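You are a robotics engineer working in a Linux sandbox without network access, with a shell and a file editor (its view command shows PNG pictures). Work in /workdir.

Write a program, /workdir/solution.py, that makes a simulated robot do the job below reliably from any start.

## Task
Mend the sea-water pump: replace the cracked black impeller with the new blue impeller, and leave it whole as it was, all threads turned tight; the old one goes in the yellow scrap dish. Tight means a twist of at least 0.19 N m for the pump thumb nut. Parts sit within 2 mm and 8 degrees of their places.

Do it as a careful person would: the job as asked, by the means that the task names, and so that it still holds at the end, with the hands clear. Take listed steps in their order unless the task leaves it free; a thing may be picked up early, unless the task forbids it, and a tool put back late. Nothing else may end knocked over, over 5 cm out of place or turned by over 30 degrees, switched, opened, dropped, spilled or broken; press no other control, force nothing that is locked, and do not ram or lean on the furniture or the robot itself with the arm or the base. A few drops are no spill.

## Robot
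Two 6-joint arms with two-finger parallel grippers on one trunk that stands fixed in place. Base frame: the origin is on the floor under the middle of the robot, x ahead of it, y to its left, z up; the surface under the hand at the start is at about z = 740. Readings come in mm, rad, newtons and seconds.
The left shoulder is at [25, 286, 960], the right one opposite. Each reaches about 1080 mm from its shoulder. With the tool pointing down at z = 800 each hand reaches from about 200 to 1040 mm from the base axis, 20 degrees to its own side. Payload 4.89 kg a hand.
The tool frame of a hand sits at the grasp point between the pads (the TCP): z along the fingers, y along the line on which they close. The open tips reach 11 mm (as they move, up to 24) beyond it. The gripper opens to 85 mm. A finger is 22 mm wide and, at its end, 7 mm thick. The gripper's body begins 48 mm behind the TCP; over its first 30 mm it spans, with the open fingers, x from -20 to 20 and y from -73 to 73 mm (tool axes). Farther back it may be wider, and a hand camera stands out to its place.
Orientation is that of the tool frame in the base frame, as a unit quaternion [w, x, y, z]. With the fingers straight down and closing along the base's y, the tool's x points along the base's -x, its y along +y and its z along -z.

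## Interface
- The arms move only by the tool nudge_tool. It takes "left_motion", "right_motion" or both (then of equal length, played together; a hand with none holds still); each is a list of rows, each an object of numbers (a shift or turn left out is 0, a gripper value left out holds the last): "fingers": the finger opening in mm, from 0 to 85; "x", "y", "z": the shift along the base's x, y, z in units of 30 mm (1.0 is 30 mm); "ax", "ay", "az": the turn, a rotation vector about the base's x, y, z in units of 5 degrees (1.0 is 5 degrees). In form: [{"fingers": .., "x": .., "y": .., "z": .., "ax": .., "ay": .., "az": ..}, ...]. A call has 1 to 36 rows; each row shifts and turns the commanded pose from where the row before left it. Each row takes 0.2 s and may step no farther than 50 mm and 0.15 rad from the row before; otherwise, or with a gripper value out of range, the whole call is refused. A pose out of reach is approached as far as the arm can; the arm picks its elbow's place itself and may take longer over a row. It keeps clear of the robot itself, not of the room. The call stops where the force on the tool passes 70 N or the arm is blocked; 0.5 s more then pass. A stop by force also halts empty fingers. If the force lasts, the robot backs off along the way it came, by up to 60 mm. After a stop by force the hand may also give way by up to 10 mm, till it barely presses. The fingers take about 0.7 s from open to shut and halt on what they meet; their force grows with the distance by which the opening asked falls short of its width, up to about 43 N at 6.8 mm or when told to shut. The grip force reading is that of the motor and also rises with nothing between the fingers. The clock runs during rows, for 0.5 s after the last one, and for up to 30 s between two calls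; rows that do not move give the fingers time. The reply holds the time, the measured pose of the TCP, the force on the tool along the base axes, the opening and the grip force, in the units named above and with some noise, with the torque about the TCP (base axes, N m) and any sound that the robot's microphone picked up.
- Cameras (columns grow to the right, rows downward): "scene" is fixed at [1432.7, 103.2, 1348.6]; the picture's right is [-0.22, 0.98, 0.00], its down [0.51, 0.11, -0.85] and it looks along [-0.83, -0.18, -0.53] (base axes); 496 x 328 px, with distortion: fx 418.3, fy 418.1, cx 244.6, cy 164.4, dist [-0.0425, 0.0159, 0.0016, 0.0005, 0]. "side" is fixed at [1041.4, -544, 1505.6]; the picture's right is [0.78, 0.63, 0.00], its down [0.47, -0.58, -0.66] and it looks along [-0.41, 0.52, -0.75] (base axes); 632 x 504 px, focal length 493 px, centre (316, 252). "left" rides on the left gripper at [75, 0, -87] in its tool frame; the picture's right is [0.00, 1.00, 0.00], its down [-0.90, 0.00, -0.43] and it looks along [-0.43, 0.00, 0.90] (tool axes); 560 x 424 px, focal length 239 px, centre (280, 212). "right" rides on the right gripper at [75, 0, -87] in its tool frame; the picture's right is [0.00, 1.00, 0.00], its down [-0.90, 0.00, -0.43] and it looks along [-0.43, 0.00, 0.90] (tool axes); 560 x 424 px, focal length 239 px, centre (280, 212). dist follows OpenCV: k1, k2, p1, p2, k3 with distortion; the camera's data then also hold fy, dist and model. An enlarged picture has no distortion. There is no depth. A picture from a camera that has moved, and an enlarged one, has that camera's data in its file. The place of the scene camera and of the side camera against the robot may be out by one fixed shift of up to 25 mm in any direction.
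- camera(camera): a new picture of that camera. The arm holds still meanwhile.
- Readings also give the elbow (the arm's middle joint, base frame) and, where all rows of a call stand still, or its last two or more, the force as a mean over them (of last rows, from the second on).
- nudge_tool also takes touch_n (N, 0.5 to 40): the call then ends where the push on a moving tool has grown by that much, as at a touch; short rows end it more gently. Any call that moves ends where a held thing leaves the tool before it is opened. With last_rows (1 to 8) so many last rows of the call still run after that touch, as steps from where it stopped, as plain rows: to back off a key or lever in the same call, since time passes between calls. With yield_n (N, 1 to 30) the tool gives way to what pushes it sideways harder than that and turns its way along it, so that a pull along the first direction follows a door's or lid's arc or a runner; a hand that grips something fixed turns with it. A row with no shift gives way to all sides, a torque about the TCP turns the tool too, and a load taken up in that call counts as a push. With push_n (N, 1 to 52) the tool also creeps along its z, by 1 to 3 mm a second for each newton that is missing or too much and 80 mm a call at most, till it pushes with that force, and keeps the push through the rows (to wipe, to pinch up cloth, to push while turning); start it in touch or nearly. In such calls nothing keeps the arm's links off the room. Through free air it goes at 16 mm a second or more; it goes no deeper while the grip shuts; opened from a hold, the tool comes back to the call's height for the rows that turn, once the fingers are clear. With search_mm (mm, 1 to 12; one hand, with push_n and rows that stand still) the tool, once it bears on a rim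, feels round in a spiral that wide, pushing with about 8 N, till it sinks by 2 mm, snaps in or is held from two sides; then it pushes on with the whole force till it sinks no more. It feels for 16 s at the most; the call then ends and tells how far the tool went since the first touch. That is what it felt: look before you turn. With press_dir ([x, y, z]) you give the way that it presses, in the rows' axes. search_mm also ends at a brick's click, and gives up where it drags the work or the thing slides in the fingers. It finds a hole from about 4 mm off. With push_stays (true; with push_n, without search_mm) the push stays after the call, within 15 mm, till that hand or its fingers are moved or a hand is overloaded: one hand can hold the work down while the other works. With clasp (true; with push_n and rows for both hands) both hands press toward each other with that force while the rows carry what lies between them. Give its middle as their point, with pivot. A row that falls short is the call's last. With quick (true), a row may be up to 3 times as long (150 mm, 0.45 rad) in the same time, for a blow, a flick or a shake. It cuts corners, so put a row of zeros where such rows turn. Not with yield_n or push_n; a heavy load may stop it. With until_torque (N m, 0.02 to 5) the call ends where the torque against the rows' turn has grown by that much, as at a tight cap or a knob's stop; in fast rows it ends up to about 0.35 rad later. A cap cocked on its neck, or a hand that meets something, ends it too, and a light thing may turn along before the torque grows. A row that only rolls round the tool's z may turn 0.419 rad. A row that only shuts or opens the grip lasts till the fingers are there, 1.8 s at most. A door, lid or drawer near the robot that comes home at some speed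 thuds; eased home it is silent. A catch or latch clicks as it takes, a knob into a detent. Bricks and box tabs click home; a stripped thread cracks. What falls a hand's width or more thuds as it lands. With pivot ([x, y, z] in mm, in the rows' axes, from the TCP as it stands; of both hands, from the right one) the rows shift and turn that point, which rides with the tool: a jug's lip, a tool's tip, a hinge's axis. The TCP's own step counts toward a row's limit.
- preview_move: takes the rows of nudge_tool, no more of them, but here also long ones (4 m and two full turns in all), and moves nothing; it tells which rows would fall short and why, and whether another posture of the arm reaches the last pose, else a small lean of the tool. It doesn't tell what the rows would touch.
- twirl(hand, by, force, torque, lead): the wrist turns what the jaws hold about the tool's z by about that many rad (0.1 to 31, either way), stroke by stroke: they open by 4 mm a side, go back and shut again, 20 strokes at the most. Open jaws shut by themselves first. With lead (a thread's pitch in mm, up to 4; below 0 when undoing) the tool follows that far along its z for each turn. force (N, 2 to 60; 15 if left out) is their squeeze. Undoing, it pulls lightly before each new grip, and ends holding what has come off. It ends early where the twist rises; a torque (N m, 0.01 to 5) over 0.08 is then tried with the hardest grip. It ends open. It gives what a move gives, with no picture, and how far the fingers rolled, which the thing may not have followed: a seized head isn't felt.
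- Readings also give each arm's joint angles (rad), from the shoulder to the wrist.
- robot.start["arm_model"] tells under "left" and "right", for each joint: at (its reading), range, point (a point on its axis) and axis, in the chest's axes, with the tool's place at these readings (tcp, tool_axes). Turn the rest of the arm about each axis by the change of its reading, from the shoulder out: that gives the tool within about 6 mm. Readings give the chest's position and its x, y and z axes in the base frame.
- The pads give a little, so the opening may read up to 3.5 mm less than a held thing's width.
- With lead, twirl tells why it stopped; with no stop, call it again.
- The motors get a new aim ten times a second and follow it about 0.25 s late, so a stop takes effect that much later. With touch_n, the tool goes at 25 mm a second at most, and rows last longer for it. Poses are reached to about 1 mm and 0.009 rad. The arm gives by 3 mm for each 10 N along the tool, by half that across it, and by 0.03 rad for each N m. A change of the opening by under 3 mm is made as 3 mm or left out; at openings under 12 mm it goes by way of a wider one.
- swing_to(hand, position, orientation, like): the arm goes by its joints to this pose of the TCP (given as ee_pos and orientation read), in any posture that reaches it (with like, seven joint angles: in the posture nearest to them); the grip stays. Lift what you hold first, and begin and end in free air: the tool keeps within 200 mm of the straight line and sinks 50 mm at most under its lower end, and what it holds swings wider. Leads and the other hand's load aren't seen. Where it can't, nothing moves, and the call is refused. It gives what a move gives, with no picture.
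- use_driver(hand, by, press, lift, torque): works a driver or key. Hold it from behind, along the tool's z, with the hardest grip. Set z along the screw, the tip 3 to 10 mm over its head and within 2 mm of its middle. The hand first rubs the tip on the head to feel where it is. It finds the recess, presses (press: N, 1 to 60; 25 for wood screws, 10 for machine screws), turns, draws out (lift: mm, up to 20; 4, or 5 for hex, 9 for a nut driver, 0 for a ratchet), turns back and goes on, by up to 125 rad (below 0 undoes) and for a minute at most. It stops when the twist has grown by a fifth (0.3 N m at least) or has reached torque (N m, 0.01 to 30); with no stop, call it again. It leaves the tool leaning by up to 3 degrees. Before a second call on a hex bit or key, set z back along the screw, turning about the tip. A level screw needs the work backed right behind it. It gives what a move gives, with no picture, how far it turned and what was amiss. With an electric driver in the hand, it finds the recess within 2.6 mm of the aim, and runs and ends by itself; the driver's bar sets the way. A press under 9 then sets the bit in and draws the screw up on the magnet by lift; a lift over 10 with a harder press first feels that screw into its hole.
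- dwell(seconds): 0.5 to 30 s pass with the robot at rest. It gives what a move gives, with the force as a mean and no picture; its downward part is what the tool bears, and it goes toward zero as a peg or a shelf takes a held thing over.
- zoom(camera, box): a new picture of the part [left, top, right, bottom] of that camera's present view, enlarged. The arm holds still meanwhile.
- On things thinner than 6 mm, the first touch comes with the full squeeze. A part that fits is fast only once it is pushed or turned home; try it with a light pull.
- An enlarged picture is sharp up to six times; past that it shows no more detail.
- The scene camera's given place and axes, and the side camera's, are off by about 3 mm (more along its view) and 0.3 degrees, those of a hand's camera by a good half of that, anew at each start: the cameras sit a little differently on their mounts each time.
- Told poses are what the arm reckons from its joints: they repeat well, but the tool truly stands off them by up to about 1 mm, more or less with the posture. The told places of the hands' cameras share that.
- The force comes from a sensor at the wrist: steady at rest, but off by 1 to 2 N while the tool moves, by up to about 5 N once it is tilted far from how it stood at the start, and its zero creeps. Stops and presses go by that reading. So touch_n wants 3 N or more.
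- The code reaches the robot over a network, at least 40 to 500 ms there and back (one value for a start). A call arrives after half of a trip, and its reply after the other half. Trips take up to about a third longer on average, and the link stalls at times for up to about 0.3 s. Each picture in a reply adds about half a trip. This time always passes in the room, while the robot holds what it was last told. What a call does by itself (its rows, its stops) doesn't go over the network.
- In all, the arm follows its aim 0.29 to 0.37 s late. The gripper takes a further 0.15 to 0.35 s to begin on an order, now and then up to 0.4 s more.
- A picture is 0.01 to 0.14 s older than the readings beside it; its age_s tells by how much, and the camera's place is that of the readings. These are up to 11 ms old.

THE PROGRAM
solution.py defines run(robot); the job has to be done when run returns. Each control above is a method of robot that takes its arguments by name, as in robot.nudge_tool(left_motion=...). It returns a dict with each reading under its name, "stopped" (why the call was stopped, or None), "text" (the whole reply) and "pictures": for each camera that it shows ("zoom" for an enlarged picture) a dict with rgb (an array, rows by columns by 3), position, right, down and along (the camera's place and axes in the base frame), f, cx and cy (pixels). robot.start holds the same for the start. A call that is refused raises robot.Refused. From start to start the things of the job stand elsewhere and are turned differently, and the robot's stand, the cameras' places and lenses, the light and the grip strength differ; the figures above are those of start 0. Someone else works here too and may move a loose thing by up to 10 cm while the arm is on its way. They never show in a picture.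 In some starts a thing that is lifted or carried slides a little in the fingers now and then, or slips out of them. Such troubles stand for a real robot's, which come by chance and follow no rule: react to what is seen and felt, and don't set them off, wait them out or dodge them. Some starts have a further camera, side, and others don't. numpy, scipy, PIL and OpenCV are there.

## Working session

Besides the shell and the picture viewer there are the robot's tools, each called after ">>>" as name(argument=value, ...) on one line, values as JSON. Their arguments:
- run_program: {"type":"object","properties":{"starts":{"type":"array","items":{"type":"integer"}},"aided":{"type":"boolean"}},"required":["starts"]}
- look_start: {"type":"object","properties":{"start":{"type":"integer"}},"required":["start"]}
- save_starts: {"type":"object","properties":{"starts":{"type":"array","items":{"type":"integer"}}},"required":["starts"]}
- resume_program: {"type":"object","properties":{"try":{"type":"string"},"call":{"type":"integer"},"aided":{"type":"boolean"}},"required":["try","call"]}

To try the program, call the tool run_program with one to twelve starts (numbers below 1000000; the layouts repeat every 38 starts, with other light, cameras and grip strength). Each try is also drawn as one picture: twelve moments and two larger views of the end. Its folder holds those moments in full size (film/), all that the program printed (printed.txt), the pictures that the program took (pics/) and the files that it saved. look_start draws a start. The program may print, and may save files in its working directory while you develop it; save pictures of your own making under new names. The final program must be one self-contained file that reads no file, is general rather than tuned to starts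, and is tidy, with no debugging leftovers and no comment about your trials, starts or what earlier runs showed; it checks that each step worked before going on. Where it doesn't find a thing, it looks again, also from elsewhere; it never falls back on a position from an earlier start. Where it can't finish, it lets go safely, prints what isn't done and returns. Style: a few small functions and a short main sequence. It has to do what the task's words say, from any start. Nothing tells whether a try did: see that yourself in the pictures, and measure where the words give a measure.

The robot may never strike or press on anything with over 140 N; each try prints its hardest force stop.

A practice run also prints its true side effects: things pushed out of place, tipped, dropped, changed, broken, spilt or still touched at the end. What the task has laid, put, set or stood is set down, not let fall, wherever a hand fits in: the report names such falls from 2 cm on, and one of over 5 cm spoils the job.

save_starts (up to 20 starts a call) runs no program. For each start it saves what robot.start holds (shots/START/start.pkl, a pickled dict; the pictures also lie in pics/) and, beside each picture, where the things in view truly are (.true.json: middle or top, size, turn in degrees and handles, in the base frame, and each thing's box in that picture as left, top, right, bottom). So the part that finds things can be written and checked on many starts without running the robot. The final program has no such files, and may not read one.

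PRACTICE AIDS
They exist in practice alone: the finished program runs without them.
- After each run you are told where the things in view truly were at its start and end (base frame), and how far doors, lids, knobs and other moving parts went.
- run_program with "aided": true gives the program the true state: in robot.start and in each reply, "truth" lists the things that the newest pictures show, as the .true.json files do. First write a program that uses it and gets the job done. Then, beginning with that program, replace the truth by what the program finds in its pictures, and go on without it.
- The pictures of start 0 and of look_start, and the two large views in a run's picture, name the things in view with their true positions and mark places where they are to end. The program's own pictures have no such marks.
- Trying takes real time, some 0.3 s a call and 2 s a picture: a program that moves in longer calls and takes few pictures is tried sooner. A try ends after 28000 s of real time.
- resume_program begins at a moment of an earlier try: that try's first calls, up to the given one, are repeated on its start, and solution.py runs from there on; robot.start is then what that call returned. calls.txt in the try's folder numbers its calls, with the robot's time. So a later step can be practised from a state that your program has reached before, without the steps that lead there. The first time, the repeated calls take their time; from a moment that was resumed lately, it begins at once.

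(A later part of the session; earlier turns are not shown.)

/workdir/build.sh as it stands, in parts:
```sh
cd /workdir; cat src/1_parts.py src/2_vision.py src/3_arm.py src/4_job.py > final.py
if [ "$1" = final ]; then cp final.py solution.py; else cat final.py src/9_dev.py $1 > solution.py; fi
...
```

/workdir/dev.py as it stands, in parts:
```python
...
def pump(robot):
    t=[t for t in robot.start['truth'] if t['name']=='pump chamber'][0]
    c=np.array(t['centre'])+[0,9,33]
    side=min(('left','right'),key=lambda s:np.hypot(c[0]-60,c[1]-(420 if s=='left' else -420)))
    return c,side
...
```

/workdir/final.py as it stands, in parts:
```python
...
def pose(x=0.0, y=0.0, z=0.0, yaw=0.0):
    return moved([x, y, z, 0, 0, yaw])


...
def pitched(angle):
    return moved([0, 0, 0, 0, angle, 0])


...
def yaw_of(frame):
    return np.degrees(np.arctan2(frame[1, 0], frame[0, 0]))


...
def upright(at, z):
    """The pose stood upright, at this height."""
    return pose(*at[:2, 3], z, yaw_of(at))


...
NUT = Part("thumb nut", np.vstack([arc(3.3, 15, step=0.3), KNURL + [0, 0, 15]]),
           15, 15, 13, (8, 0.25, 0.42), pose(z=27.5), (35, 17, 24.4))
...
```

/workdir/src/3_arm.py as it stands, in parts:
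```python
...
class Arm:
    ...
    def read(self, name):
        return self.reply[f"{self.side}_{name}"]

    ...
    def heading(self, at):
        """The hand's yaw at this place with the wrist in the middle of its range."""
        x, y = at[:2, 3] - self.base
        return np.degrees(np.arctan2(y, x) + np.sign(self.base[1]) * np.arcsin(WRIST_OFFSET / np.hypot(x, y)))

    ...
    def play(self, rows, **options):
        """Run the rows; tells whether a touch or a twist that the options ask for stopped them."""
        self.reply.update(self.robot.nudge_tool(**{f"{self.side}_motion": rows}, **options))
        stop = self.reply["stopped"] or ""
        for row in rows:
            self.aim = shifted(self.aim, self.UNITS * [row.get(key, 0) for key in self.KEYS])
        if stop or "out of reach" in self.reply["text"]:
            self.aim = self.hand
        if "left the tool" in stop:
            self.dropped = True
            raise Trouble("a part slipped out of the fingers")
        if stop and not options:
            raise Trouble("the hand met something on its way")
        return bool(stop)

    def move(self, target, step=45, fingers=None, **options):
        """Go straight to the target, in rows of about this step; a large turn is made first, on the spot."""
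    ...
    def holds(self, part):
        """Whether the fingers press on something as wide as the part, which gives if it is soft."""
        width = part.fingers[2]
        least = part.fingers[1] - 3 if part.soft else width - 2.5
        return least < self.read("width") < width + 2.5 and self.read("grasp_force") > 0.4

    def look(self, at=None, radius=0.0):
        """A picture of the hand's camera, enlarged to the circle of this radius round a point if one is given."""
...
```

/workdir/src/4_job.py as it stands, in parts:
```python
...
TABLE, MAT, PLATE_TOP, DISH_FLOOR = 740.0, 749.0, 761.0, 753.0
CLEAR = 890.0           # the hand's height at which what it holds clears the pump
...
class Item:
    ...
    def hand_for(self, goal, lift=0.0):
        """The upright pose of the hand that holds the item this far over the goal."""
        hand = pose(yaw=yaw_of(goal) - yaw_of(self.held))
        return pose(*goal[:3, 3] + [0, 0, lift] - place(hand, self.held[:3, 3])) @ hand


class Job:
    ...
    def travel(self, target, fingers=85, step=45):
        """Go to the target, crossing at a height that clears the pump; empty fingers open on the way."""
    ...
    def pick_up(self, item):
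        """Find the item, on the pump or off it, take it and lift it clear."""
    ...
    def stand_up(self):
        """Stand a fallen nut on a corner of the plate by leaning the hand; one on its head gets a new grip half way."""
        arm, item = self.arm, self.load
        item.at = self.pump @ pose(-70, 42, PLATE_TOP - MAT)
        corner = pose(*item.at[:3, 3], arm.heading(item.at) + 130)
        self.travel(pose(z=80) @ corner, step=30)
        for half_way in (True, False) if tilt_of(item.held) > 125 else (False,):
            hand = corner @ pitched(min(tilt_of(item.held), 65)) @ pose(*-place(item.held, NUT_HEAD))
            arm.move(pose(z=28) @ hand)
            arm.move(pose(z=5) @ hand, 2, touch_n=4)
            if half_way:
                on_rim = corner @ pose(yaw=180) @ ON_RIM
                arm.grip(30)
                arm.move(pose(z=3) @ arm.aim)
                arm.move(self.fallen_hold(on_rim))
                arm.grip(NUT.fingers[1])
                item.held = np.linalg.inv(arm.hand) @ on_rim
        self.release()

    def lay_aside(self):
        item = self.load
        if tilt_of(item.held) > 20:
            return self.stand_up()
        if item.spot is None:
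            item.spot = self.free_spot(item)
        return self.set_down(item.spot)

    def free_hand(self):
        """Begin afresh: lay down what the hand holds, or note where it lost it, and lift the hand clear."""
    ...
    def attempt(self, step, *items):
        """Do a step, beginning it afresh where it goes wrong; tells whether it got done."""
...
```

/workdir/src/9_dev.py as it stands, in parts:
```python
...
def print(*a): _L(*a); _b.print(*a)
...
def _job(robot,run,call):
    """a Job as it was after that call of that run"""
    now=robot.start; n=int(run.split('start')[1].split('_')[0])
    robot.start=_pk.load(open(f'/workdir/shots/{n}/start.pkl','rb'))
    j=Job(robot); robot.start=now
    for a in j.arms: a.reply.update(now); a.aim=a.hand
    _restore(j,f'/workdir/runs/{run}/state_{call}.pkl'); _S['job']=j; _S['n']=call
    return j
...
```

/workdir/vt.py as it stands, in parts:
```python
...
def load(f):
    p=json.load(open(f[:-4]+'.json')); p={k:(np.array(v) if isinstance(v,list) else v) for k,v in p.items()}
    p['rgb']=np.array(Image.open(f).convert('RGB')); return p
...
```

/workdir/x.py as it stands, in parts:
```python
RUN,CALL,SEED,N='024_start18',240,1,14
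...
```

```bash
cd /workdir && ls runs | tail -8; cat x4.py; cat lg.sh; ls runs/026*; cat runs/026*/log.txt | cut -c1-260 | head -150
```

```text
024_start23
024_start24
024_start25
024_start26
024_start28
024_start29
025_start24
026_start18
def _true(j,name,near):
    j.travel(pose(*near[:2,3]+[0,0],960)); j.arm.look()
    T=[t for t in j.arm.reply['truth'] if t['name']==name]
    return [(*map(int,t['centre']),int(t['tilt'])) for t in T]
def _drop(j,item,name,spot,h,tilt,rng):
    arm=j.arm
    if not j.attempt(j.pick_up,item): return False
    hand=item.hand_for(spot@pose(yaw=yaw_of(item.held)+arm.heading(spot)+rng.uniform(-150,150)),h)
    j.travel(upright(hand,CLEAR),step=30); arm.move(hand@pitched(tilt))
    try: arm.play([{'z':.5,'fingers':min(85,arm.read('width')+8)},{'z':.5},{'z':.3}])
    except Trouble: pass
    arm.dropped=True; j.free_hand(); arm.dropped=False
    print('DROP',name,h,round(tilt),spot[:2,3].round(),_true(j,name,spot))
    return True
def _recover(j,item):
    def again(item): j.pick_up(item); j.lay_aside()
    n=_S['n']; ok=j.attempt(again,item); print('RECOVERED' if ok else 'FAILED',n,_S['n'])
    return ok
def _run(robot):
    j=_job(robot,RUN,CALL); rng=np.random.default_rng(SEED)
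    live=list(j.nuts)
    for k in range(N):
        if not live: break
        nut=live[k%len(live)]
        spot=pose(*nut.spot[:2,3]+rng.uniform(-25,25,2),MAT) if rng.random()<.7 else j.pump@pose(*rng.uniform([-90,40],[0,85]))
        try:
            if not (_drop(j,nut,'pump thumb nut',spot,int(rng.uniform(70,110)),rng.uniform(15,50),rng) and _recover(j,nut)): live.remove(nut)
        except Trouble as e: print('X',e); j.free_hand()
# usage: lg.sh RUN FROM TO [grep -v pattern]
awk -v a=$2 -v b=$3 '$1>=a && $1<=b' runs/$1/log.txt | grep -vE "${4:-@@@}" | sed 's/  */ /g' | cut -c1-170
calls.txt
film
film.png
log.txt
pics
printed.txt
solution.py
state_248.pkl
state_285.pkl
state_291.pkl
state_299.pkl
state_316.pkl
state_322.pkl
state_330.pkl
state_346.pkl
state_352.pkl
state_360.pkl
   0    0.0    TRUE new blue impeller (796, -95, 806, 60, 0)
   0    0.0    TRUE pump chamber (796, -105, 808, -180, 0)
   0    0.0    TRUE pump cover (795, -105, 830, -180, 0)
   0    0.0    TRUE pump thumb nut (727, 31, 756, 104, 0)
   0    0.0    TRUE pump thumb nut (809, 30, 756, 99, 0)
   0    0.0    TRUE pump thumb nut (766, 30, 756, 107, 0)
   0    0.0    TRUE pump pedestal (795, -95, 793, 180, 0)
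   0    0.0    TRUE pump kit board (795, -70, 744, 180, 0)
   0    0.0    TRUE pump leaflet (791, -372, 873, 178, 0)
   0    0.0    TRUE yellow scrap dish (495, -90, 761, 180, 0)
 240    0.0 > attempt pick_up thumb nut0
 240    0.0  > pick_up thumb nut0
 240    0.0   > lift_off_seat thumb nut0
 240    0.0   < lift_off_seat None 
 240    0.0   > find thumb nut <766.6 30.7 749.0 y29.7>
 241  463.4    . r 3 [85]  [786.9, 30.6, 889.3] y0.1 F[-0.7, -0.8, 0.0] T-0.01 w85.2 g0.1 e[0.3,-0.1,-0.7] s43 
 242  463.4    loose thumb nut (749.00) [766.63  30.7 ] (<766.7 30.5 749.0 y-0.2> 0.87) 0.7s
 242  463.4   < find <766.7 30.5 749.0 y29.8> 
 242  463.4   > grasp thumb nut0 <766.7 30.5 749.0 y29.8>
 243  466.0    . r 2 [35]  [766.6, 29.9, 890.0] y14.8 F[-0.2, -0.4, -0.1] T-0.01 w34.8 g0.0 e[-0.1,-0.6,0.0] s10 
 244  467.2    . r 2 [35]  [767.2, 30.3, 806.1] y14.8 F[-0.4, -0.5, 0.2] T0.01 w34.8 g0.0 e[0.5,-0.2,-0.4] s42 
 245  467.2    match thumb nut r 4 (<766.4 30.5 749.0 y-0.1> 0.98) 0.1s
 246  469.6    . r 7  {'touch_n': 6} [767.0, 30.3, 776.1] y14.8 F[-0.4, -0.4, 0.3] T0.01 w34.8 g0.1 e[0.3,-0.2,-0.4] s4 
 247  471.7    . r 1 [17]  [766.9, 30.3, 776.0] y14.8 F[-0.3, -0.5, 0.3] T0.02 w24.8 g45.7 e[0.2,-0.2,-0.5] s0 
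 247  471.7   < grasp None 
 248  473.4    . r 5   [766.8, 30.1, 890.0] y14.8 F[-0.6, -0.4, -0.5] T-0.02 w24.8 g45.8 e[0.1,-0.4,0.0] s23 
 248  473.4       TRUE pump thumb nut (766, 30, 870, 107, 1)
 248  473.4  < pick_up None held <-0.1 -0.0 -27.0 y-0.1 t0.3>
 249  474.8 . r 3   [787.4, 13.0, 889.4] y-1.3 F[-0.8, -0.4, -0.1] T0.0 w24.8 g45.6 e[-0.6,0.0,-0.6] s9 
 249  474.8    TRUE pump thumb nut (787, 13, 870, 91, 1)
 250  476.2 . r 4   [786.5, 12.5, 885.5] y-1.3 F[-0.4, 0.1, -0.2] T0.01 w24.8 g45.9 e[-1.5,-0.5,2.5] s2 ['right hand out of reach, approached as far as the arm can: row 3 (row ']
 250  476.2    TRUE pump thumb nut (781, 12, 867, 91, 16)
 251  477.9 . r 3 [32.8]  [785.0, 11.1, 899.9] y-1.3 F[-0.6, 0.0, 0.2] T0.01 w33.6 g0.0 e[-1.5,-1.4,-24.6] s15 ['right hand out of reach, approached as far as the arm can: row 2 (row ', 'heard: thud']
 251  477.9    TRUE pump thumb nut (759, 28, 756, -119, 180)
 252  478.9   . r 1 [35]  [785.0, 11.1, 899.9] y-1.3 F[-0.6, 0.1, -0.1] T0.01 w33.6 g0.0 e[0.0,0.0,0.0] s0 
 252  478.9      TRUE pump thumb nut (727, 31, 756, 104, 0)
 252  478.9      TRUE pump thumb nut (809, 30, 756, 99, 0)
 253  480.6 . r 2 [85]  [787.0, 12.9, 960.0] y0.0 F[-0.5, -0.5, 0.1] T-0.01 w84.8 g0.1 e[-1.0,-0.1,-0.0] s30 
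 254  480.6 DROP pump thumb nut 107 26 [788.  13.] [(727, 31, 756, 0), (809, 30, 756, 0), (759, 28, 756, 180)]
 254  480.6 > attempt again thumb nut0
 254  480.6  > pick_up thumb nut0
 254  480.6   > lift_off_seat thumb nut0
 254  480.6   < lift_off_seat None 
 254  480.6   > find thumb nut <777.6 11.3 749.0 y-1.3>
 255  482.1    . r 2 [85]  [796.9, 11.7, 890.0] y0.0 F[-0.6, -0.1, -0.2] T0.0 w84.8 g0.1 e[-0.7,0.4,0.0] s35 
 256  482.1    loose thumb nut (749.00) [777.61  11.29] (<759.7 28.3 764.0 y-176.2 t180.0> 0.88) 0.4s
 257  483.7    . r 1 [85]  [779.4, 27.8, 889.8] y-0.1 F[-0.7, -0.5, 0.3] T0.01 w84.8 g0.0 e[-0.3,-0.5,-0.2] s25 
 258  483.7    loose thumb nut (749.00) [759.75  28.33] (<759.5 28.4 764.0 y-176.3 t180.0> 0.90) 0.4s
 258  483.7   < find <759.5 28.4 764.0 y3.7 t180.0> 
 258  483.7   > grasp thumb nut0 <759.5 28.4 764.0 y3.7 t180.0>
 258  483.7    > fallen_hold <759.5 28.4 764.0 y3.7 t180.0>
 258  483.7    < fallen_hold <756.0 26.9 775.4 y23.4 t18.0> 
 259  486.2    . r 3 [35]  [746.9, 23.5, 890.3] y23.5 F[-0.5, -0.5, 0.0] T0.0 w35.2 g0.0 e[-0.6,0.3,0.3] s11 
 260  487.9    . r 3 [35]  [746.8, 24.1, 804.3] y23.5 F[-1.2, -0.2, -0.3] T-0.01 w35.2 g0.0 e[-0.7,0.9,0.4] s29 
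 261  490.0    . r 7  {'touch_n': 6} [756.3, 26.2, 775.1] y23.6 F[-1.1, -0.4, -0.4] T0.01 w35.2 g0.0 e[0.3,-0.7,-0.3] s4 
 262  492.2    . r 1 [17]  [757.3, 26.4, 775.7] y23.5 F[-1.1, -0.2, -0.2] T0.0 w24.8 g45.5 e[1.3,-0.5,0.3] s0 
 262  492.2       TRUE pump thumb nut (761, 27, 757, -117, 179)
 262  492.2   < grasp None 
 263  493.9    . r 5   [756.3, 25.7, 889.1] y23.5 F[-0.7, -0.5, -0.5] T0.0 w24.8 g45.9 e[0.3,-1.2,-0.9] s23 
 263  493.9       TRUE pump thumb nut (754, 25, 870, -116, 162)
 263  493.9  Trouble: the thumb nut has fallen over.
 263  493.9   > lay_aside
 263  493.9    > stand_up
 264  496.4     . r 9   [726.3, -54.5, 890.1] y148.6 F[-0.2, -0.4, 0.0] T0.01 w24.8 g45.8 e[0.4,-0.9,0.1] s29 
 264  496.4        TRUE pump thumb nut (728, -56, 871, 9, 162)
 265  497.5     . r 2   [726.7, -54.1, 840.7] y148.5 F[-0.9, -0.7, 0.4] T0.0 w24.8 g46.1 e[0.8,-0.5,-0.3] s25 
 265  497.5        TRUE pump thumb nut (729, -56, 822, 9, 162)
 266  500.0     . r 9   [709.8, -44.7, 798.0] y148.3 F[0.1, -2.4, -0.2] T0.24 w24.4 g44.8 e[2.0,-2.0,3.5] s6 ['the right forearm leant on something, up to 29 N']
 266  500.0        TRUE pump thumb nut (725, -54, 791, 50, 97)
 267  502.5     . r 12  {'touch_n': 4} [712.9, -42.0, 797.4] y145.8 F[-0.8, -1.9, 0.2] T0.24 w24.4 g45.2 STOP the arm was blocked (forearm on somethin ['the right forearm leant on something, up to 83 N', 'hardest press of base, trunk or arm so far: 66 N', 'sto
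 267  502.5        TRUE pump thumb nut (727, 31, 756, 104, 0)
 267  502.5        TRUE pump thumb nut (809, 31, 756, 99, 0)
 267  502.5        TRUE pump thumb nut (729, -52, 791, 51, 96)
 267  502.5        TRUE yellow scrap dish (497, -88, 766, -180, 5)
 268  503.9     . r 1 [30]  [713.0, -41.1, 797.8] y145.8 F[-0.5, -2.0, 0.4] T0.23 w30.4 g0.2 e[0.1,0.9,0.4] s0 ['the right forearm leant on something, up to 52 N', 'hardest press of base, trunk or arm so far: 66 N', 'stops so far: 1']
 268  503.9        TRUE pump thumb nut (716, -42, 768, 112, 0)
 268  503.9        TRUE yellow scrap dish (497, -87, 761, 180, 0)
 269  504.8     . r 1   [713.0, -41.4, 799.2] y146.0 F[-0.2, -2.1, 0.4] T0.23 w30.4 g0.1 e[0.1,0.6,-1.2] s3 ['the right forearm leant on something, up to 45 N', 'hardest press of base, trunk or arm so far: 66 N', 'stops so far: 1']
 269  504.8     > fallen_hold <717.4 -48.4 773.4 y-31.3 t90.0>
 269  504.8     < fallen_hold <725.9 -53.6 792.4 y148.7> 
 270  507.3     . r 9   [724.5, -54.0, 786.5] y149.3 F[-0.7, -0.3, 0.7] T0.02 w30.4 g0.0 e[-1.4,-0.4,-5.9] s2 ['the right forearm leant on something, up to 35 N', 'hardest press of base, trunk or arm so far: 66 N', 'stops so far: 1']
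 270  507.3        TRUE pump thumb nut (714, -44, 768, 113, 0)
 271  508.6     . r 1 [17]  [725.2, -54.1, 786.2] y149.3 F[-0.5, -0.4, 0.2] T0.01 w17.2 g0.0 e[-0.7,-0.5,-6.2] s0 ['hardest press of base, trunk or arm so far: 66 N', 'stops so far: 1']
 271  508.6        TRUE pump thumb nut (707, -43, 768, 92, 0)
 272  511.1     . r 9   [716.2, -50.2, 794.5] y149.3 F[0.2, -2.2, 0.5] T0.22 w17.2 g0.0 e[0.8,-2.0,0.5] s1 ['the right forearm leant on something, up to 42 N', 'hardest press of base, trunk or arm so far: 66 N', 'stops so far: 1']
 273  513.7     . r 12  {'touch_n': 4} [718.7, -47.2, 807.9] y146.8 F[-0.3, -2.1, 0.1] T0.21 w17.2 g0.1 STOP the arm was blocked (forearm on somethin ['the right forearm leant on something, up to 80 N', 'hardest press of base, trunk or arm so far: 66 N', 'stop
 273  513.7        TRUE yellow scrap dish (498, -85, 761, -180, 0)
 274  515.2      . r 1 [35]  [718.7, -47.3, 807.9] y146.8 F[-0.2, -2.2, 0.5] T0.21 w35.2 g0.1 e[0.0,-0.1,0.0] s0 ['hardest press of base, trunk or arm so far: 66 N', 'stops so far: 2']
 275  517.8      . r 9   [718.5, -47.2, 890.2] y146.6 F[-0.6, 0.0, 0.0] T-0.03 w35.2 g0.0 e[-0.2,0.0,0.2] s9 ['hardest press of base, trunk or arm so far: 66 N', 'stops so far: 2']
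 275  517.8    < stand_up None 
 275  517.8  > pick_up thumb nut0
 275  517.8   > lift_off_seat thumb nut0
 275  517.8   < lift_off_seat None 
 275  517.8   > find thumb nut <725.9 -53.6 761.0 y0.1>
 276  520.2    . r 8 [85]  [746.4, -54.0, 889.8] y-0.2 F[-0.8, -0.6, 0.0] T0.0 w85.2 g0.0 e[0.5,-0.4,-0.2] s28 ['hardest press of base, trunk or arm so far: 66 N', 'stops so far: 2']
 277  520.2    loose thumb nut (761.00) [725.92 -53.64] (<707.4 -43.3 761.0 y0.0> 0.89) 0.5s
 278  521.8    . r 1 [85]  [727.4, -43.5, 889.6] y-0.1 F[-0.4, -0.5, 0.4] T-0.01 w85.2 g0.0 e[0.0,-0.2,-0.4] s21 ['hardest press of base, trunk or arm so far: 66 N', 'stops so far: 2']
 279  521.8    loose thumb nut (749.00 761.00) [707.38 -43.28] (<707.6 -43.1 761.0 y0.1> 0.95) 1.4s
 279  521.8   < find <707.6 -43.1 761.0 y0.1> 
 279  521.8   > grasp thumb nut0 <707.6 -43.1 761.0 y0.1>
 280  525.1    . r 5 [35]  [707.7, -43.5, 889.5] y75.0 F[-0.3, -0.7, -0.1] T0.0 w35.2 g0.1 e[0.1,-0.4,-0.5] s20 ['hardest press of base, trunk or arm so far: 66 N', 'stops so far: 2']
 281  526.3    . r 2 [35]  [708.2, -43.0, 818.4] y74.9 F[-0.6, 0.0, 0.6] T0.0 w35.2 g0.1 e[0.6,0.1,-0.1] s36 ['hardest press of base, trunk or arm so far: 66 N', 'stops so far: 2']
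 282  526.3    match thumb nut r 4 (<707.1 -43.5 761.0 y0.1> 0.90) 0.1s
 283  528.7    . r 7  {'touch_n': 6} [707.8, -43.1, 788.0] y74.9 F[-0.8, -0.8, 0.7] T0.01 w35.2 g0.0 e[0.2,0.0,-0.5] s4 ['hardest press of base, trunk or arm so far: 66 N', 'stops so far: 2']
 284  530.8    . r 1 [17]  [707.9, -43.0, 788.1] y74.9 F[-0.6, -0.7, 0.5] T0.01 w24.0 g45.2 e[0.3,0.1,-0.4] s0 ['hardest press of base, trunk or arm so far: 66 N', 'stops so far: 2']
 284  530.8   < grasp None 
 285  533.3    . r 5   [708.0, -43.1, 889.4] y74.9 F[-0.4, -0.6, -0.4] T-0.01 w24.0 g45.9 e[0.4,0.0,-0.6] s20 ['hardest press of base, trunk or arm so far: 66 N', 'stops so far: 2']
 285  533.3       TRUE pump thumb nut (708, -43, 870, 91, 0)
 285  533.3  < pick_up None held <-0.1 0.0 -27.1 y0.2 t0.2>
 285  533.3  > lay_aside
 285  533.3   > set_down <765.5 30.8 749.0 y0.1>
 286  535.4    . r 7   [765.6, 30.7, 889.0] y15.3 F[-0.6, -0.6, -0.4] T-0.01 w24.0 g45.4 e[0.0,-0.1,-1.0] s23 ['hardest press of base, trunk or arm so far: 66 N', 'stops so far: 2']
 286  535.4       TRUE pump thumb nut (727, 31, 756, 104, 0)
 286  535.4       TRUE pump thumb nut (809, 31, 756, 99, 0)
 286  535.4       TRUE pump thumb nut (766, 30, 869, 31, 0)
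 287  536.8    . r 3   [765.8, 31.0, 810.5] y14.8 F[-0.7, -0.4, 0.1] T-0.01 w24.0 g45.7 e[0.2,0.2,-0.6] s26 ['hardest press of base, trunk or arm so far: 66 N', 'stops so far: 2']
 287  536.8       TRUE pump thumb nut (766, 30, 791, 30, 0)
 288  538.7    . r 6  {'touch_n': 5} [766.2, 31.0, 784.8] y14.8 F[-0.3, -0.3, 0.1] T0.0 w24.0 g46.3 e[0.6,0.2,-1.3] s4 ['hardest press of base, trunk or arm so far: 66 N', 'stops so far: 2']
 288  538.7       TRUE pump thumb nut (766, 30, 765, 30, 0)
 288  538.7    > lower <765.5 30.8 749.0 y15.1> 10 4
 289  540.9     . r 11  {'touch_n': 4} [765.8, 30.9, 776.6] y14.8 F[-0.3, -0.5, 1.0] T0.0 w24.0 g46.2 STOP the force on the tool changed by as much ['hardest press of base, trunk or arm so far: 66 N', 'stops so far: 2']
 289  540.9        TRUE pump thumb nut (766, 30, 757, 30, 0)
 289  540.9    < lower 0.50 
 290  542.1     . r 1 [35]  [765.8, 30.9, 776.6] y14.8 F[-0.5, -0.5, 0.4] T0.0 w35.2 g0.0 e[0.0,0.0,0.0] s0 ['hardest press of base, trunk or arm so far: 66 N', 'stops so far: 2']
 291  544.1     . r 6   [765.9, 30.7, 889.5] y14.8 F[-0.6, -0.6, -0.1] T-0.02 w35.2 g0.0 e[0.1,-0.2,-0.5] s19 ['hardest press of base, trunk or arm so far: 66 N', 'stops so far: 2']
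 291  544.1   < set_down None 
 291  544.1 RECOVERED 254 291
 291  544.1 > attempt pick_up thumb nut1
 291  544.1  > pick_up thumb nut1
 291  544.1   > lift_off_seat thumb nut1
 291  544.1   < lift_off_seat None 
 291  544.1   > find thumb nut <727.3 30.9 749.0 y12.4>
 292  545.8    . r 2 [85]  [747.4, 30.4, 889.7] y0.5 F[-0.1, -0.4, 0.1] T0.01 w85.2 g0.1 e[0.1,-0.5,-0.3] s9 ['hardest press of base, trunk or arm so far: 66 N', 'stops so far: 2']
 293  545.8    loose thumb nut (749.00) [727.32  30.92] (<727.6 31.1 749.0 y12.3> 0.88) 0.7s
 293  545.8   < find <727.6 31.1 749.0 y12.3> 
 293  545.8   > grasp thumb nut1 <727.6 31.1 749.0 y12.3>
 294  548.4    . r 2 [35]  [727.9, 31.1, 889.3] y12.1 F[-0.3, -0.2, 0.2] T-0.01 w35.2 g0.1 e[0.3,-0.0,-0.7] s10 ['hardest press of base, trunk or arm so far: 66 N', 'stops so far: 2']
 295  549.5    . r 2 [35]  [727.5, 30.9, 806.6] y12.1 F[-0.2, -0.4, 0.3] T-0.01 w35.2 g0.0 e[-0.1,-0.2,0.1] s42 ['hardest press of base, trunk or arm so far: 66 N', 'stops so far: 2']
 296  549.5    match thumb nut r 4 (<727.3 30.8 749.0 y12.3> 0.98) 0.1s
 297  551.9    . r 7  {'touch_n': 6} [727.9, 30.9, 775.8] y12.6 F[-0.6, -0.7, 0.9] T0.0 w34.8 g0.0 e[0.3,-0.2,-0.7] s4 ['hardest press of base, trunk or arm so far: 66 N', 'stops so far: 2']
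 298  554.0    . r 1 [17]  [728.0, 30.8, 775.6] y12.6 F[-0.4, -0.4, 0.8] T0.0 w24.8 g45.5 e[0.4,-0.3,-0.9] s0 ['hardest press of base, trunk or arm so far: 66 N', 'stops so far: 2']
 298  554.0   < grasp None 
 299  555.7    . r 5   [727.9, 30.7, 889.5] y12.6 F[-0.7, -0.4, -0.2] T-0.02 w24.8 g45.8 e[0.3,-0.4,-0.5] s23 ['hardest press of base, trunk or arm so far: 66 N', 'stops so far: 2']
 299  555.7       TRUE pump thumb nut (727, 30, 870, 104, 0)
 299  555.7  < pick_up None held <-0.2 0.0 -26.6 y-0.3 t0.3>
 300  557.0 . r 3   [742.9, -30.7, 890.0] y31.7 F[-0.6, 0.0, 0.2] T-0.01 w24.8 g45.4 e[0.0,0.1,-0.0] s21 ['hardest press of base, trunk or arm so far: 66 N', 'stops so far: 2']
 300  557.0    TRUE pump thumb nut (743, -31, 871, 123, 1)
 300  557.0    TRUE pump thumb nut (809, 31, 756, 99, 0)
 301  558.8 . r 6   [741.9, -31.9, 858.9] y31.5 F[0.3, -0.7, 0.6] T-0.05 w24.8 g45.9 e[-1.0,-1.1,12.3] s7 ['right hand out of reach, approached as far as the arm can: row 5 (row ', 'hardest press of base, trunk or arm so far: 66 N', 'stops so far: 2']
 301  558.8    TRUE pump thumb nut (734, -37, 842, 123, 28)
```

```bash
cd /workdir && python3 -c "
import pickle,numpy as np,pprint
s=pickle.load(open('shots/18/start.pkl','rb'))
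pprint.pprint(s['arm_model'],width=200)
print([k for k in s])
"; cat vt.py
```

```text
{'left': {'at': [0.13439, -0.00768, 0.00017, 1.83137, 1.82404, 1.5708, 0.13456],
          'axis': [[0.0, 0.0, -1.0], [0.134, 0.991, 0.0], [0.0, 0.0, 0.0], [0.134, 0.991, 0.0], [-0.134, -0.991, 0.0], [0.991, -0.134, 0.0001], [-0.0001, 0.0, 1.0]],
          'point': [[60.0, 420.0, 0.0], [41.5, 283.2, 0.0], [41.5, 283.2, 0.0], [55.8, 413.5, 425.0], [431.9, 362.6, 326.9], [414.9, 236.8, 326.9], [514.0, 223.4, 226.9]],
          'range': [[-2.96706, 2.96706], [-1.65806, 1.95477], [0.0, 0.0], [0.03491, 2.86234], [-1.15192, 4.76475], [-2.96706, 2.96706], [-3.05433, 3.05433]],
          'slides': [False, False, False, False, False, False, False],
          'tcp': [514.1, 223.4, 84.8],
          'tool_axes': [[-1.0, -0.0001, -0.0001], [-0.0001, 1.0, 0.0], [0.0001, 0.0, -1.0]]},
 'right': {'at': [-0.19687, 0.08849, 0.0, 1.7572, 1.84691, 1.57307, -0.19722],
           'axis': [[0.0, 0.0, 1.0], [0.1956, 0.9807, 0.0], [0.0, 0.0, 0.0], [0.1956, 0.9807, 0.0], [-0.1956, -0.9807, 0.0], [-0.9807, 0.1956, -0.0013], [0.0009, -0.0024, -1.0]],
           'point': [[60.0, -420.0, 0.0], [87.0, -284.7, 0.0], [87.0, -284.7, 0.0], [98.2, -420.5, 423.3], [468.2, -494.3, 316.9], [493.0, -369.7, 316.9], [591.2, -389.5, 217.1]],
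           'range': [[-2.96706, 2.96706], [-1.65806, 1.95477], [0.0, 0.0], [0.03491, 2.86234], [-1.15192, 4.76475], [-2.96706, 2.96706], [-3.05433, 3.05433]],
           'slides': [False, False, False, False, False, False, False],
           'tcp': [591.3, -389.9, 75.0],
           'tool_axes': [[-1.0, -0.0004, -0.0009], [-0.0004, 1.0, -0.0024], [0.0009, -0.0024, -1.0]]}}
['stopped', 'text', 'time_s', 'left_ee_pos', 'left_orientation', 'left_ft_force', 'left_ft_torque', 'left_width', 'left_grasp_force', 'left_joint angles', 'left_elbow', 'right_ee_pos', 'right_orientation', 'right_ft_force', 'right_ft_torque', 'right_width', 'right_grasp_force', 'right_joint angles', 'right_elbow', 'chest position', 'chest axes', 'pictures', 'arm_model']
import sys,json,glob,time,numpy as np
from PIL import Image
exec(open('/workdir/src/1_parts.py').read()+open('/workdir/src/2_vision.py').read())
np.set_printoptions(precision=2,suppress=True,linewidth=200)
def load(f):
    p=json.load(open(f[:-4]+'.json')); p={k:(np.array(v) if isinstance(v,list) else v) for k,v in p.items()}
    p['rgb']=np.array(Image.open(f).convert('RGB')); return p
def m0():
    d=np.load('/workdir/d0.npy'); return moved(np.r_[d[:3],np.degrees(d[3:])])
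def desc(at): return f"{at[:3,3]} yaw {yaw_of(at):.2f} rot {Rotation.from_matrix(at[:3,:3]@pose(yaw=-yaw_of(at))[:3,:3]).as_rotvec(degrees=True)[:2]}"
def overlay(view,part,at,size=620,pad=1.15):
    px=view.project(place(at,part.outline.mean(1))); c=(px.max(0)+px.min(0))/2; h=(px.max(0)-px.min(0)).max()/2*pad; k=size/(2*h)
    M=np.array([[k,0,size/2-k*c[0]],[0,k,size/2-k*c[1]]]); im=cv2.warpAffine(view.rgb,M,(size,size),flags=cv2.INTER_CUBIC).clip(0,255).astype(np.uint8)
    per=view.f/np.linalg.norm(at[:3,3]-view.camera[:3,3]); reach=max(.4*per,1.4)
    _,e,w=edges_near(view,part,at,reach); ok=w*(np.linalg.norm(e-px,axis=1)<.6*reach)
    for q,o in zip(px@M[:,:2].T+M[:,2],ok): cv2.circle(im,(int(round(q[0]*16)),int(round(q[1]*16))),18,(0,255,0) if o>.5 else (255,0,255),-1,cv2.LINE_AA,4)
    return im
def sheet(ims,cols,out='/workdir/v/a.png'):
    ims=list(ims)
    while len(ims)%cols: ims.append(np.zeros_like(ims[0]))
    Image.fromarray(np.vstack([np.hstack(ims[i:i+cols]) for i in range(0,len(ims),cols)])).save(out)
def V(run,n,mount=None): return View(load(glob.glob(f'/workdir/runs/{run}/pics/{n:03d}_*.png')[0]),m0() if mount is None else mount)
import re,pickle
def picmap(run):
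    calls=[int(l.split()[0].rstrip(':')) for l in open(f'/workdir/runs/{run}/calls.txt') if l.split() and l.split()[-1] in('zoom','camera')]
    fs=sorted(f for f in glob.glob(f'/workdir/runs/{run}/pics/*.png') if not f.split('/')[-1].startswith('000'))
    fs.sort(key=lambda f:int(f.split('/')[-1].split('_')[0]))
    return dict(zip(calls[-len(fs):],fs))
def mount_of(run):
    st=sorted(glob.glob(f'/workdir/runs/{run}/state_*.pkl'),key=lambda f:int(f.split('_')[-1][:-4]))
    return pickle.load(open(st[-1],'rb'))['mount']
```

```bash
cd /workdir && cat runs/*/log.txt | grep -o "STOP [^[]*" | sed 's/[0-9.]\+/N/g' | sort | uniq -c | sort -rn | head -20; cat runs/*/log.txt | grep -o "\['.*" | tr ',' '\n' | sed 's/[0-9.]\+/N/g' | cut -c1-70 | sort | uniq -c | sort -rn | head -30; sh lg.sh 026_start18 302 400 'TRUE (y|n|pump [cpkl])|^ *[0-9]+ +[0-9.]+ +[<>]' | sed "s/\['hardest.*//" | cut -c1-150 | head -120
```

```text
    363 STOP the force on the tool changed by as much 
    200 STOP the torque grew by the amount asked; the 
     31 STOP the force on the tool changed by a 
     12 STOP it sank and bears again, or is held from 
     10 STOP the held thing left the tool; the comman 
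      2 STOP the arm was blocked (forearm on somethin 
     81  trunk or arm so far: N N'
     81  'stops so far: N']
     70 ['hardest press of base
     33 ['right hand out of reach
     28  approached as far as the arm can: row N (row ']
     20  -N
     18 ['the right tool went since the first touch: [N
     17 ['stops so far: N
     17 ['left hand out of reach
     16  the hardest at N N']
     16  approached as far as the arm can: row N (row N: joint N at its end (N
     13  -N]']
     11  'hardest press of base
      9  N
      8  or is held from two sides; the commanded pose is now the measured one
      8  -N]'
      8  'stopped in row N (right hand): it sank and bears again
      7 ['the right forearm leant on something
      6  up to N N'
      6  N] N
      5  approached as far as the arm can: row N (row '
      4 ['heard: thud']
      2 ['the right tool went since the first touch: [-N
      2 ['fingers rolled: N'
      2  -N] N
      2  'strokes: N'
      2  'stopped: the twist at the wrist rose to the torque asked for']
      1 t['centre'])
      1 int(t['yaw'])
      1 int(t['tilt']))
 302 559.9 . r 3 [32.8] [740.7, -32.1, 873.6] y31.5 F[0.0, -0.5, 0.7] T-0.04 w33.6 g0.0 e[-1.2,-0.2,-24.3] s15 ['right hand out of reach, approached a
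 302 559.9 TRUE pump thumb nut (736, -39, 768, 126, 0)
 303 560.8 . r 1 [35] [740.7, -32.1, 873.6] y31.5 F[0.1, -0.6, 0.9] T-0.05 w33.6 g0.1 e[0.0,0.0,0.0] s0 
 304 562.5 . r 4 [740.5, -32.2, 890.8] y31.7 F[-0.2, -0.6, 0.5] T-0.01 w33.6 g0.1 e[-0.2,-0.1,0.8] s4 
 305 564.1 . r 4 [85] [742.1, -31.3, 960.8] y-0.1 F[-0.5, -1.2, 0.4] T-0.01 w85.2 g0.1 e[-0.6,-0.4,0.8] s18 
 306 564.1 DROP pump thumb nut 71 41 [743. -31.] [(736, -39, 768, 0), (809, 31, 756, 0), (766, 30, 756, 0)]
 307 565.5 . r 2 [85] [749.5, -39.8, 890.8] y0.0 F[-0.6, -0.6, 0.6] T0.01 w85.2 g0.1 e[-0.5,-0.9,0.8] s35 
 308 565.5 loose thumb nut (761.00) [730.02 -38.86] (<736.7 -39.2 761.0 y3.9> 0.94) 0.5s
 309 567.1 . r 1 [85] [756.1, -39.1, 890.5] y0.0 F[-0.8, -0.6, 0.4] T-0.01 w85.2 g0.0 e[-0.6,0.1,0.5] s7 
 310 567.1 loose thumb nut (761.00) [736.7 -39.2] (<736.5 -39.0 761.0 y18.9> 0.94) 0.6s
 311 569.5 . r 1 [35] [736.1, -39.4, 890.5] y4.0 F[-0.5, -0.4, 0.6] T0.0 w35.2 g0.0 e[-0.4,-0.4,0.5] s20 
 312 570.7 . r 2 [35] [736.3, -39.3, 819.3] y4.0 F[-0.8, -0.9, 0.6] T-0.01 w35.2 g0.1 e[-0.2,-0.3,0.8] s36 
 313 570.7 match thumb nut r 4 (<736.7 -39.2 761.0 y18.9> 0.96) 0.1s
 314 573.1 . r 7 {'touch_n': 6} [736.5, -39.4, 788.0] y4.0 F[-0.5, -0.7, 0.5] T0.01 w35.2 g0.1 e[-0.0,-0.4,-0.5] s4 
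 315 575.2 . r 1 [17] [736.5, -39.5, 788.2] y4.0 F[-0.3, -0.8, 0.8] T0.0 w24.8 g45.7 e[-0.0,-0.5,-0.3] s0 
 316 576.9 . r 5 [736.1, -39.6, 889.7] y4.0 F[-0.3, -0.5, -0.3] T-0.02 w24.8 g46.1 e[-0.4,-0.6,-0.3] s20 
 316 576.9 TRUE pump thumb nut (736, -40, 870, 126, 1)
 316 576.9 TRUE pump thumb nut (766, 30, 756, 30, 0)
 317 578.4 . r 3 [726.0, 30.9, 890.0] y15.2 F[-0.8, -0.3, 0.0] T-0.01 w24.8 g45.8 e[-0.4,0.2,-0.0] s23 
 317 578.4 TRUE pump thumb nut (726, 30, 870, 137, 1)
 318 579.7 . r 3 [726.0, 30.6, 810.8] y15.2 F[-0.7, -0.7, 0.1] T0.0 w24.8 g45.7 e[-0.4,-0.1,-0.4] s26 
 318 579.7 TRUE pump thumb nut (726, 30, 791, 137, 1)
 318 579.7 TRUE pump thumb nut (809, 31, 756, 99, 0)
 319 581.6 . r 6 {'touch_n': 5} [726.1, 30.5, 785.7] y15.2 F[-0.5, -0.4, 0.1] T0.0 w24.8 g46.1 e[-0.3,-0.2,-0.5] s4 
 319 581.6 TRUE pump thumb nut (726, 30, 766, 137, 1)
 320 583.9 . r 11 {'touch_n': 4} [726.5, 30.7, 776.3] y15.2 F[-0.2, -0.2, 0.5] T0.01 w24.8 g46.5 STOP the force on the tool changed by as much 
 320 583.9 TRUE pump thumb nut (726, 30, 757, 137, 0)
 321 585.2 . r 1 [35] [726.5, 30.7, 776.3] y15.2 F[-0.3, -0.4, 0.3] T0.01 w34.8 g0.0 e[0.0,0.0,0.0] s0 
 322 587.1 . r 6 [726.0, 30.4, 890.5] y15.2 F[-0.7, -0.2, 0.0] T-0.02 w34.8 g0.1 e[-0.5,-0.3,0.5] s19 
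 322 587.1 RECOVERED 306 322
 323 589.2 . r 3 [85] [829.8, 30.0, 890.3] y0.0 F[-0.8, -0.4, 0.1] T-0.01 w84.8 g0.0 e[-0.1,-0.6,0.3] s34 
 324 589.2 loose thumb nut (749.00) [809.88 30.63] (<810.0 30.7 749.0 y6.6> 0.86) 0.7s
 325 592.0 . r 3 [35] [810.2, 30.3, 890.3] y21.8 F[-0.3, -0.5, 0.2] T0.0 w34.8 g0.0 e[0.2,-0.4,0.3] s7 
 326 593.1 . r 2 [35] [810.1, 30.8, 806.6] y21.7 F[-0.9, -0.7, 0.5] T0.01 w34.8 g0.1 e[0.1,0.1,0.1] s42 
 327 593.1 match thumb nut r 4 (<809.7 30.7 749.0 y6.8> 0.98) 0.1s
 328 595.6 . r 7 {'touch_n': 6} [809.7, 30.4, 776.1] y21.7 F[-0.6, -0.8, -0.1] T0.0 w34.8 g0.1 e[-0.3,-0.3,-0.4] s4 
 329 597.5 . r 1 [17] [809.6, 30.4, 776.2] y21.7 F[-0.6, -0.6, 0.0] T0.0 w24.0 g45.3 e[-0.4,-0.3,-0.3] s0 
 330 599.2 . r 5 [809.6, 30.3, 890.1] y21.7 F[-0.7, -0.7, -0.6] T-0.02 w24.0 g46.0 e[-0.4,-0.4,0.1] s23 
 330 599.2 TRUE pump thumb nut (809, 30, 871, 98, 1)
 330 599.2 TRUE pump thumb nut (766, 30, 756, 30, 0)
 331 600.7 . r 4 [821.1, 21.2, 889.9] y-7.8 F[-0.9, -0.4, -0.5] T-0.01 w24.0 g45.1 e[-0.2,0.1,-0.1] s4 
 331 600.7 TRUE pump thumb nut (821, 21, 870, 68, 1)
 332 601.9 . r 3 [819.6, 19.6, 876.5] y-7.6 F[-0.6, 0.2, -0.1] T-0.01 w24.0 g45.5 e[-1.7,-1.5,12.3] s9 ['right hand out of reach, approached as far as
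 332 601.9 TRUE pump thumb nut (816, 20, 857, 69, 9)
 333 603.6 . r 3 [32.0] [817.1, 18.8, 890.8] y-7.6 F[-0.3, -0.5, -0.3] T-0.02 w32.0 g0.1 e[-2.5,-0.8,-24.7] s15 ['right hand out of reach, approached 
 333 603.6 TRUE pump thumb nut (824, 26, 756, 81, 0)
 334 605.1 . r 1 [35] [817.1, 18.9, 890.8] y-7.6 F[-0.4, -0.4, -0.1] T-0.02 w35.2 g0.1 e[0.0,0.1,0.0] s0 
 335 606.9 . r 2 [85] [822.5, 21.2, 960.4] y0.1 F[-0.6, -0.7, 0.0] T-0.01 w85.2 g0.1 e[0.7,0.2,0.4] s35 
 336 606.9 DROP pump thumb nut 88 20 [822. 21.] [(726, 30, 756, 0), (824, 26, 756, 0), (766, 30, 756, 0)]
 337 608.2 . r 2 [85] [833.6, 19.9, 891.1] y0.1 F[-0.6, -0.7, 0.6] T-0.02 w85.2 g0.0 e[0.3,0.4,1.1] s35 
 338 608.2 loose thumb nut (749.00) [813.3 19.51] (<824.5 26.5 749.0 y4.2> 0.80) 0.7s
 339 610.3 . r 1 [85] [844.3, 26.7, 890.7] y0.1 F[-0.9, -1.2, 0.1] T-0.01 w85.2 g0.0 e[-0.2,0.2,0.7] s13 
 340 610.3 loose thumb nut (749.00) [824.49 26.5 ] (<824.7 26.6 749.0 y4.1> 0.88) 0.5s
 341 612.4 . r 3 [35] [825.0, 26.4, 890.3] y19.1 F[-0.1, -0.7, 0.1] T0.0 w35.2 g0.1 e[0.3,-0.2,0.3] s7 
 342 613.6 . r 2 [35] [825.0, 26.8, 807.3] y19.1 F[-0.2, -0.3, 0.5] T0.01 w35.2 g0.1 e[0.3,0.2,0.8] s42 
 343 613.6 match thumb nut r 4 (<824.3 26.2 749.0 y4.2> 0.96) 0.1s
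 344 616.0 . r 7 {'touch_n': 6} [824.8, 26.9, 776.5] y19.1 F[-0.3, -0.8, 0.3] T0.0 w35.2 g0.1 e[0.1,0.3,-0.0] s4 
 345 618.1 . r 1 [17] [824.9, 26.9, 776.7] y19.1 F[-0.4, -0.7, 0.4] T0.0 w24.8 g45.4 e[0.2,0.3,0.2] s0 
 346 619.9 . r 5 [825.2, 26.4, 889.8] y19.1 F[-0.8, -0.5, -0.3] T-0.02 w24.8 g45.8 e[0.5,-0.2,-0.2] s23 
 346 619.9 TRUE pump thumb nut (824, 26, 870, 81, 0)
 347 620.9 . r 1 [807.7, 30.5, 889.5] y15.2 F[-0.6, -0.5, -0.9] T0.0 w24.8 g45.4 e[-0.0,-0.4,-0.5] s18 
 347 620.9 TRUE pump thumb nut (726, 30, 756, 137, 0)
 347 620.9 TRUE pump thumb nut (807, 30, 869, 77, 0)
 347 620.9 TRUE pump thumb nut (766, 30, 756, 30, 0)
 348 622.2 . r 3 [807.6, 30.7, 811.8] y15.2 F[-0.3, -0.7, 0.2] T0.0 w24.8 g46.0 e[-0.1,-0.2,0.1] s26 
 348 622.2 TRUE pump thumb nut (807, 30, 792, 77, 0)
 349 624.1 . r 6 {'touch_n': 5} [808.5, 30.8, 786.5] y15.2 F[-0.8, -0.4, -0.2] T-0.01 w24.8 g45.9 e[0.8,-0.1,-0.2] s4 
 349 624.1 TRUE pump thumb nut (808, 30, 766, 77, 0)
 350 626.3 . r 10 {'touch_n': 4} [808.3, 30.7, 776.7] y15.2 F[-0.3, -0.4, 0.2] T0.0 w24.8 g45.7 STOP the force on the tool changed by as much 
 350 626.3 TRUE pump thumb nut (807, 30, 757, 77, 0)
 351 627.6 . r 1 [35] [808.3, 30.7, 776.7] y15.2 F[-0.7, -0.3, 0.4] T0.0 w34.8 g0.0 e[0.0,0.0,0.0] s0 
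 352 629.5 . r 6 [808.1, 30.8, 889.8] y15.1 F[-0.7, -0.3, -0.4] T-0.01 w34.8 g0.0 e[-0.2,0.1,-0.2] s19 
 352 629.5 RECOVERED 336 352
 353 631.2 . r 2 [85] [785.4, 31.0, 889.7] y-0.2 F[-0.3, -0.4, 0.1] T0.0 w85.2 g0.0 e[-0.1,0.2,-0.3] s11 
 354 631.2 loose thumb nut (749.00) [765.46 30.76] (<766.4 30.4 749.0 y13.3> 0.88) 0.5s
 355 633.2 . r 2 [35] [766.2, 30.5, 890.2] y13.3 F[-0.1, -0.6, 0.4] T-0.01 w35.2 g0.0 e[-0.2,0.1,0.2] s10 
 356 634.4 . r 2 [35] [766.7, 30.9, 806.5] y13.2 F[-0.4, -0.2, 0.4] T-0.01 w35.2 g0.1 e[0.3,0.5,-0.0] s42 
 357 634.4 match thumb nut r 4 (<766.0 30.5 749.0 y-1.6> 0.98) 0.1s
 358 636.8 . r 7 {'touch_n': 6} [766.1, 30.6, 776.1] y13.2 F[-0.3, -0.7, 0.2] T0.0 w35.2 g0.0 e[-0.3,0.2,-0.4] s4 
 359 638.8 . r 1 [17] [766.1, 30.6, 776.1] y13.2 F[-0.2, -0.8, 0.1] T0.0 w24.4 g46.2 e[-0.3,0.2,-0.4] s0 
 360 640.6 . r 5 [766.5, 30.6, 889.6] y13.2 F[-0.2, -0.6, -0.6] T-0.01 w24.4 g46.0 e[0.1,0.2,-0.4] s23 
 360 640.6 TRUE pump thumb nut (766, 30, 870, 30, 0)
 361 642.9 . r 8 [753.8, 43.3, 889.9] y168.6 F[-0.1, -1.1, -0.2] T-0.01 w24.4 g45.5 e[-0.1,0.1,-0.1] s18 
 361 642.9 TRUE pump thumb nut (726, 30, 756, 137, 0)
 361 642.9 TRUE pump thumb nut (754, 43, 870, -174, 0)
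 362 644.4 . r 4 [753.6, 43.8, 857.4] y168.8 F[-0.7, -1.5, -0.1] T0.11 w24.4 g45.5 e[-0.3,0.6,0.3] s8 
 362 644.4 TRUE pump thumb nut (764, 41, 841, -171, 32)
 363 645.7 . r 3 [32.4] [753.3, 43.5, 896.0] y168.8 F[-0.5, -1.3, -0.5] T0.08 w33.2 g0.0 e[-0.6,0.3,-0.1] s15 ['heard: thud', 'hardest press of base, 
 363 645.7 TRUE pump thumb nut (806, 75, 756, 72, 180)
 364 647.2 . r 1 [35] [753.3, 43.5, 896.0] y168.7 F[-0.6, -1.4, -0.6] T0.09 w36.0 g0.0 e[-0.6,0.3,-0.1] s0 
 364 647.2 Traceback (most recent call last):
```

```bash
cd /workdir && python3 - <<'E'
import re
p='src/4_job.py'; s=open(p).read()
s=s.replace('arm.heading(item.at) + 130)','arm.heading(item.at) + 105)')
s=s.replace('''                item.held = np.linalg.inv(arm.hand) @ on_rim
''','''                item.held = np.linalg.inv(arm.hand) @ on_rim
                if not arm.holds(NUT):
                    break
''')
open(p,'w').write(s)
p='src/3_arm.py'; s=open(p).read()
s=s.replace('''        if stop and not options:
''','''        if stop and not options or "blocked" in stop:
''')
open(p,'w').write(s)
E
cat > x4.py <<'E'
def _true(j,name,near):
    j.travel(pose(*near[:2,3]+[0,0],960)); j.arm.look()
    T=[t for t in j.arm.reply['truth'] if t['name']==name]
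    return [(*map(int,t['centre']),int(t['tilt'])) for t in T]
def _drop(j,item,name,spot,h,tilt,rng):
    arm=j.arm
    if not j.attempt(j.pick_up,item): return False
    yaw=arm.heading(spot)+rng.choice([-1,1])*rng.uniform(80,150)
    hand=item.hand_for(spot@pose(yaw=yaw_of(item.held)+yaw-yaw_of(spot)),h)
    j.travel(upright(hand,CLEAR),step=30); arm.move(hand@pitched(tilt))
    try: arm.play([{'z':.2,'fingers':min(85,arm.read('width')+8)},{'z':.2},{'z':.1}])
    except Trouble: pass
    arm.move(upright(arm.aim,900))
    arm.dropped=True; j.free_hand(); arm.dropped=False
    print('DROP',name,h,round(tilt),spot[:2,3].round(),_true(j,name,spot))
    return True
def _recover(j,item):
    def again(item): j.pick_up(item); j.lay_aside()
    n=_S['n']; ok=j.attempt(again,item); print('RECOVERED' if ok else 'FAILED',n,_S['n'])
    return ok
def _run(robot):
    j=_job(robot,RUN,CALL); rng=np.random.default_rng(SEED)
    live=list(j.nuts)
    for k in range(N):
        if not live: break
        nut=live[k%len(live)]
        spot=pose(*nut.spot[:2,3]+rng.uniform(-25,25,2),MAT) if rng.random()<.7 else j.pump@pose(*rng.uniform([-90,40],[0,85]))
        try:
            if not (_drop(j,nut,'pump thumb nut',spot,int(rng.uniform(70,110)),rng.uniform(15,50),rng) and _recover(j,nut)): live.remove(nut)
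        except Trouble as e: print('X',e); j.free_hand()
E
(echo "RUN,CALL,SEED,N='024_start18',240,1,14"; cat x4.py) > x.py; sh build.sh x.py
```

```text
982 final.py
```

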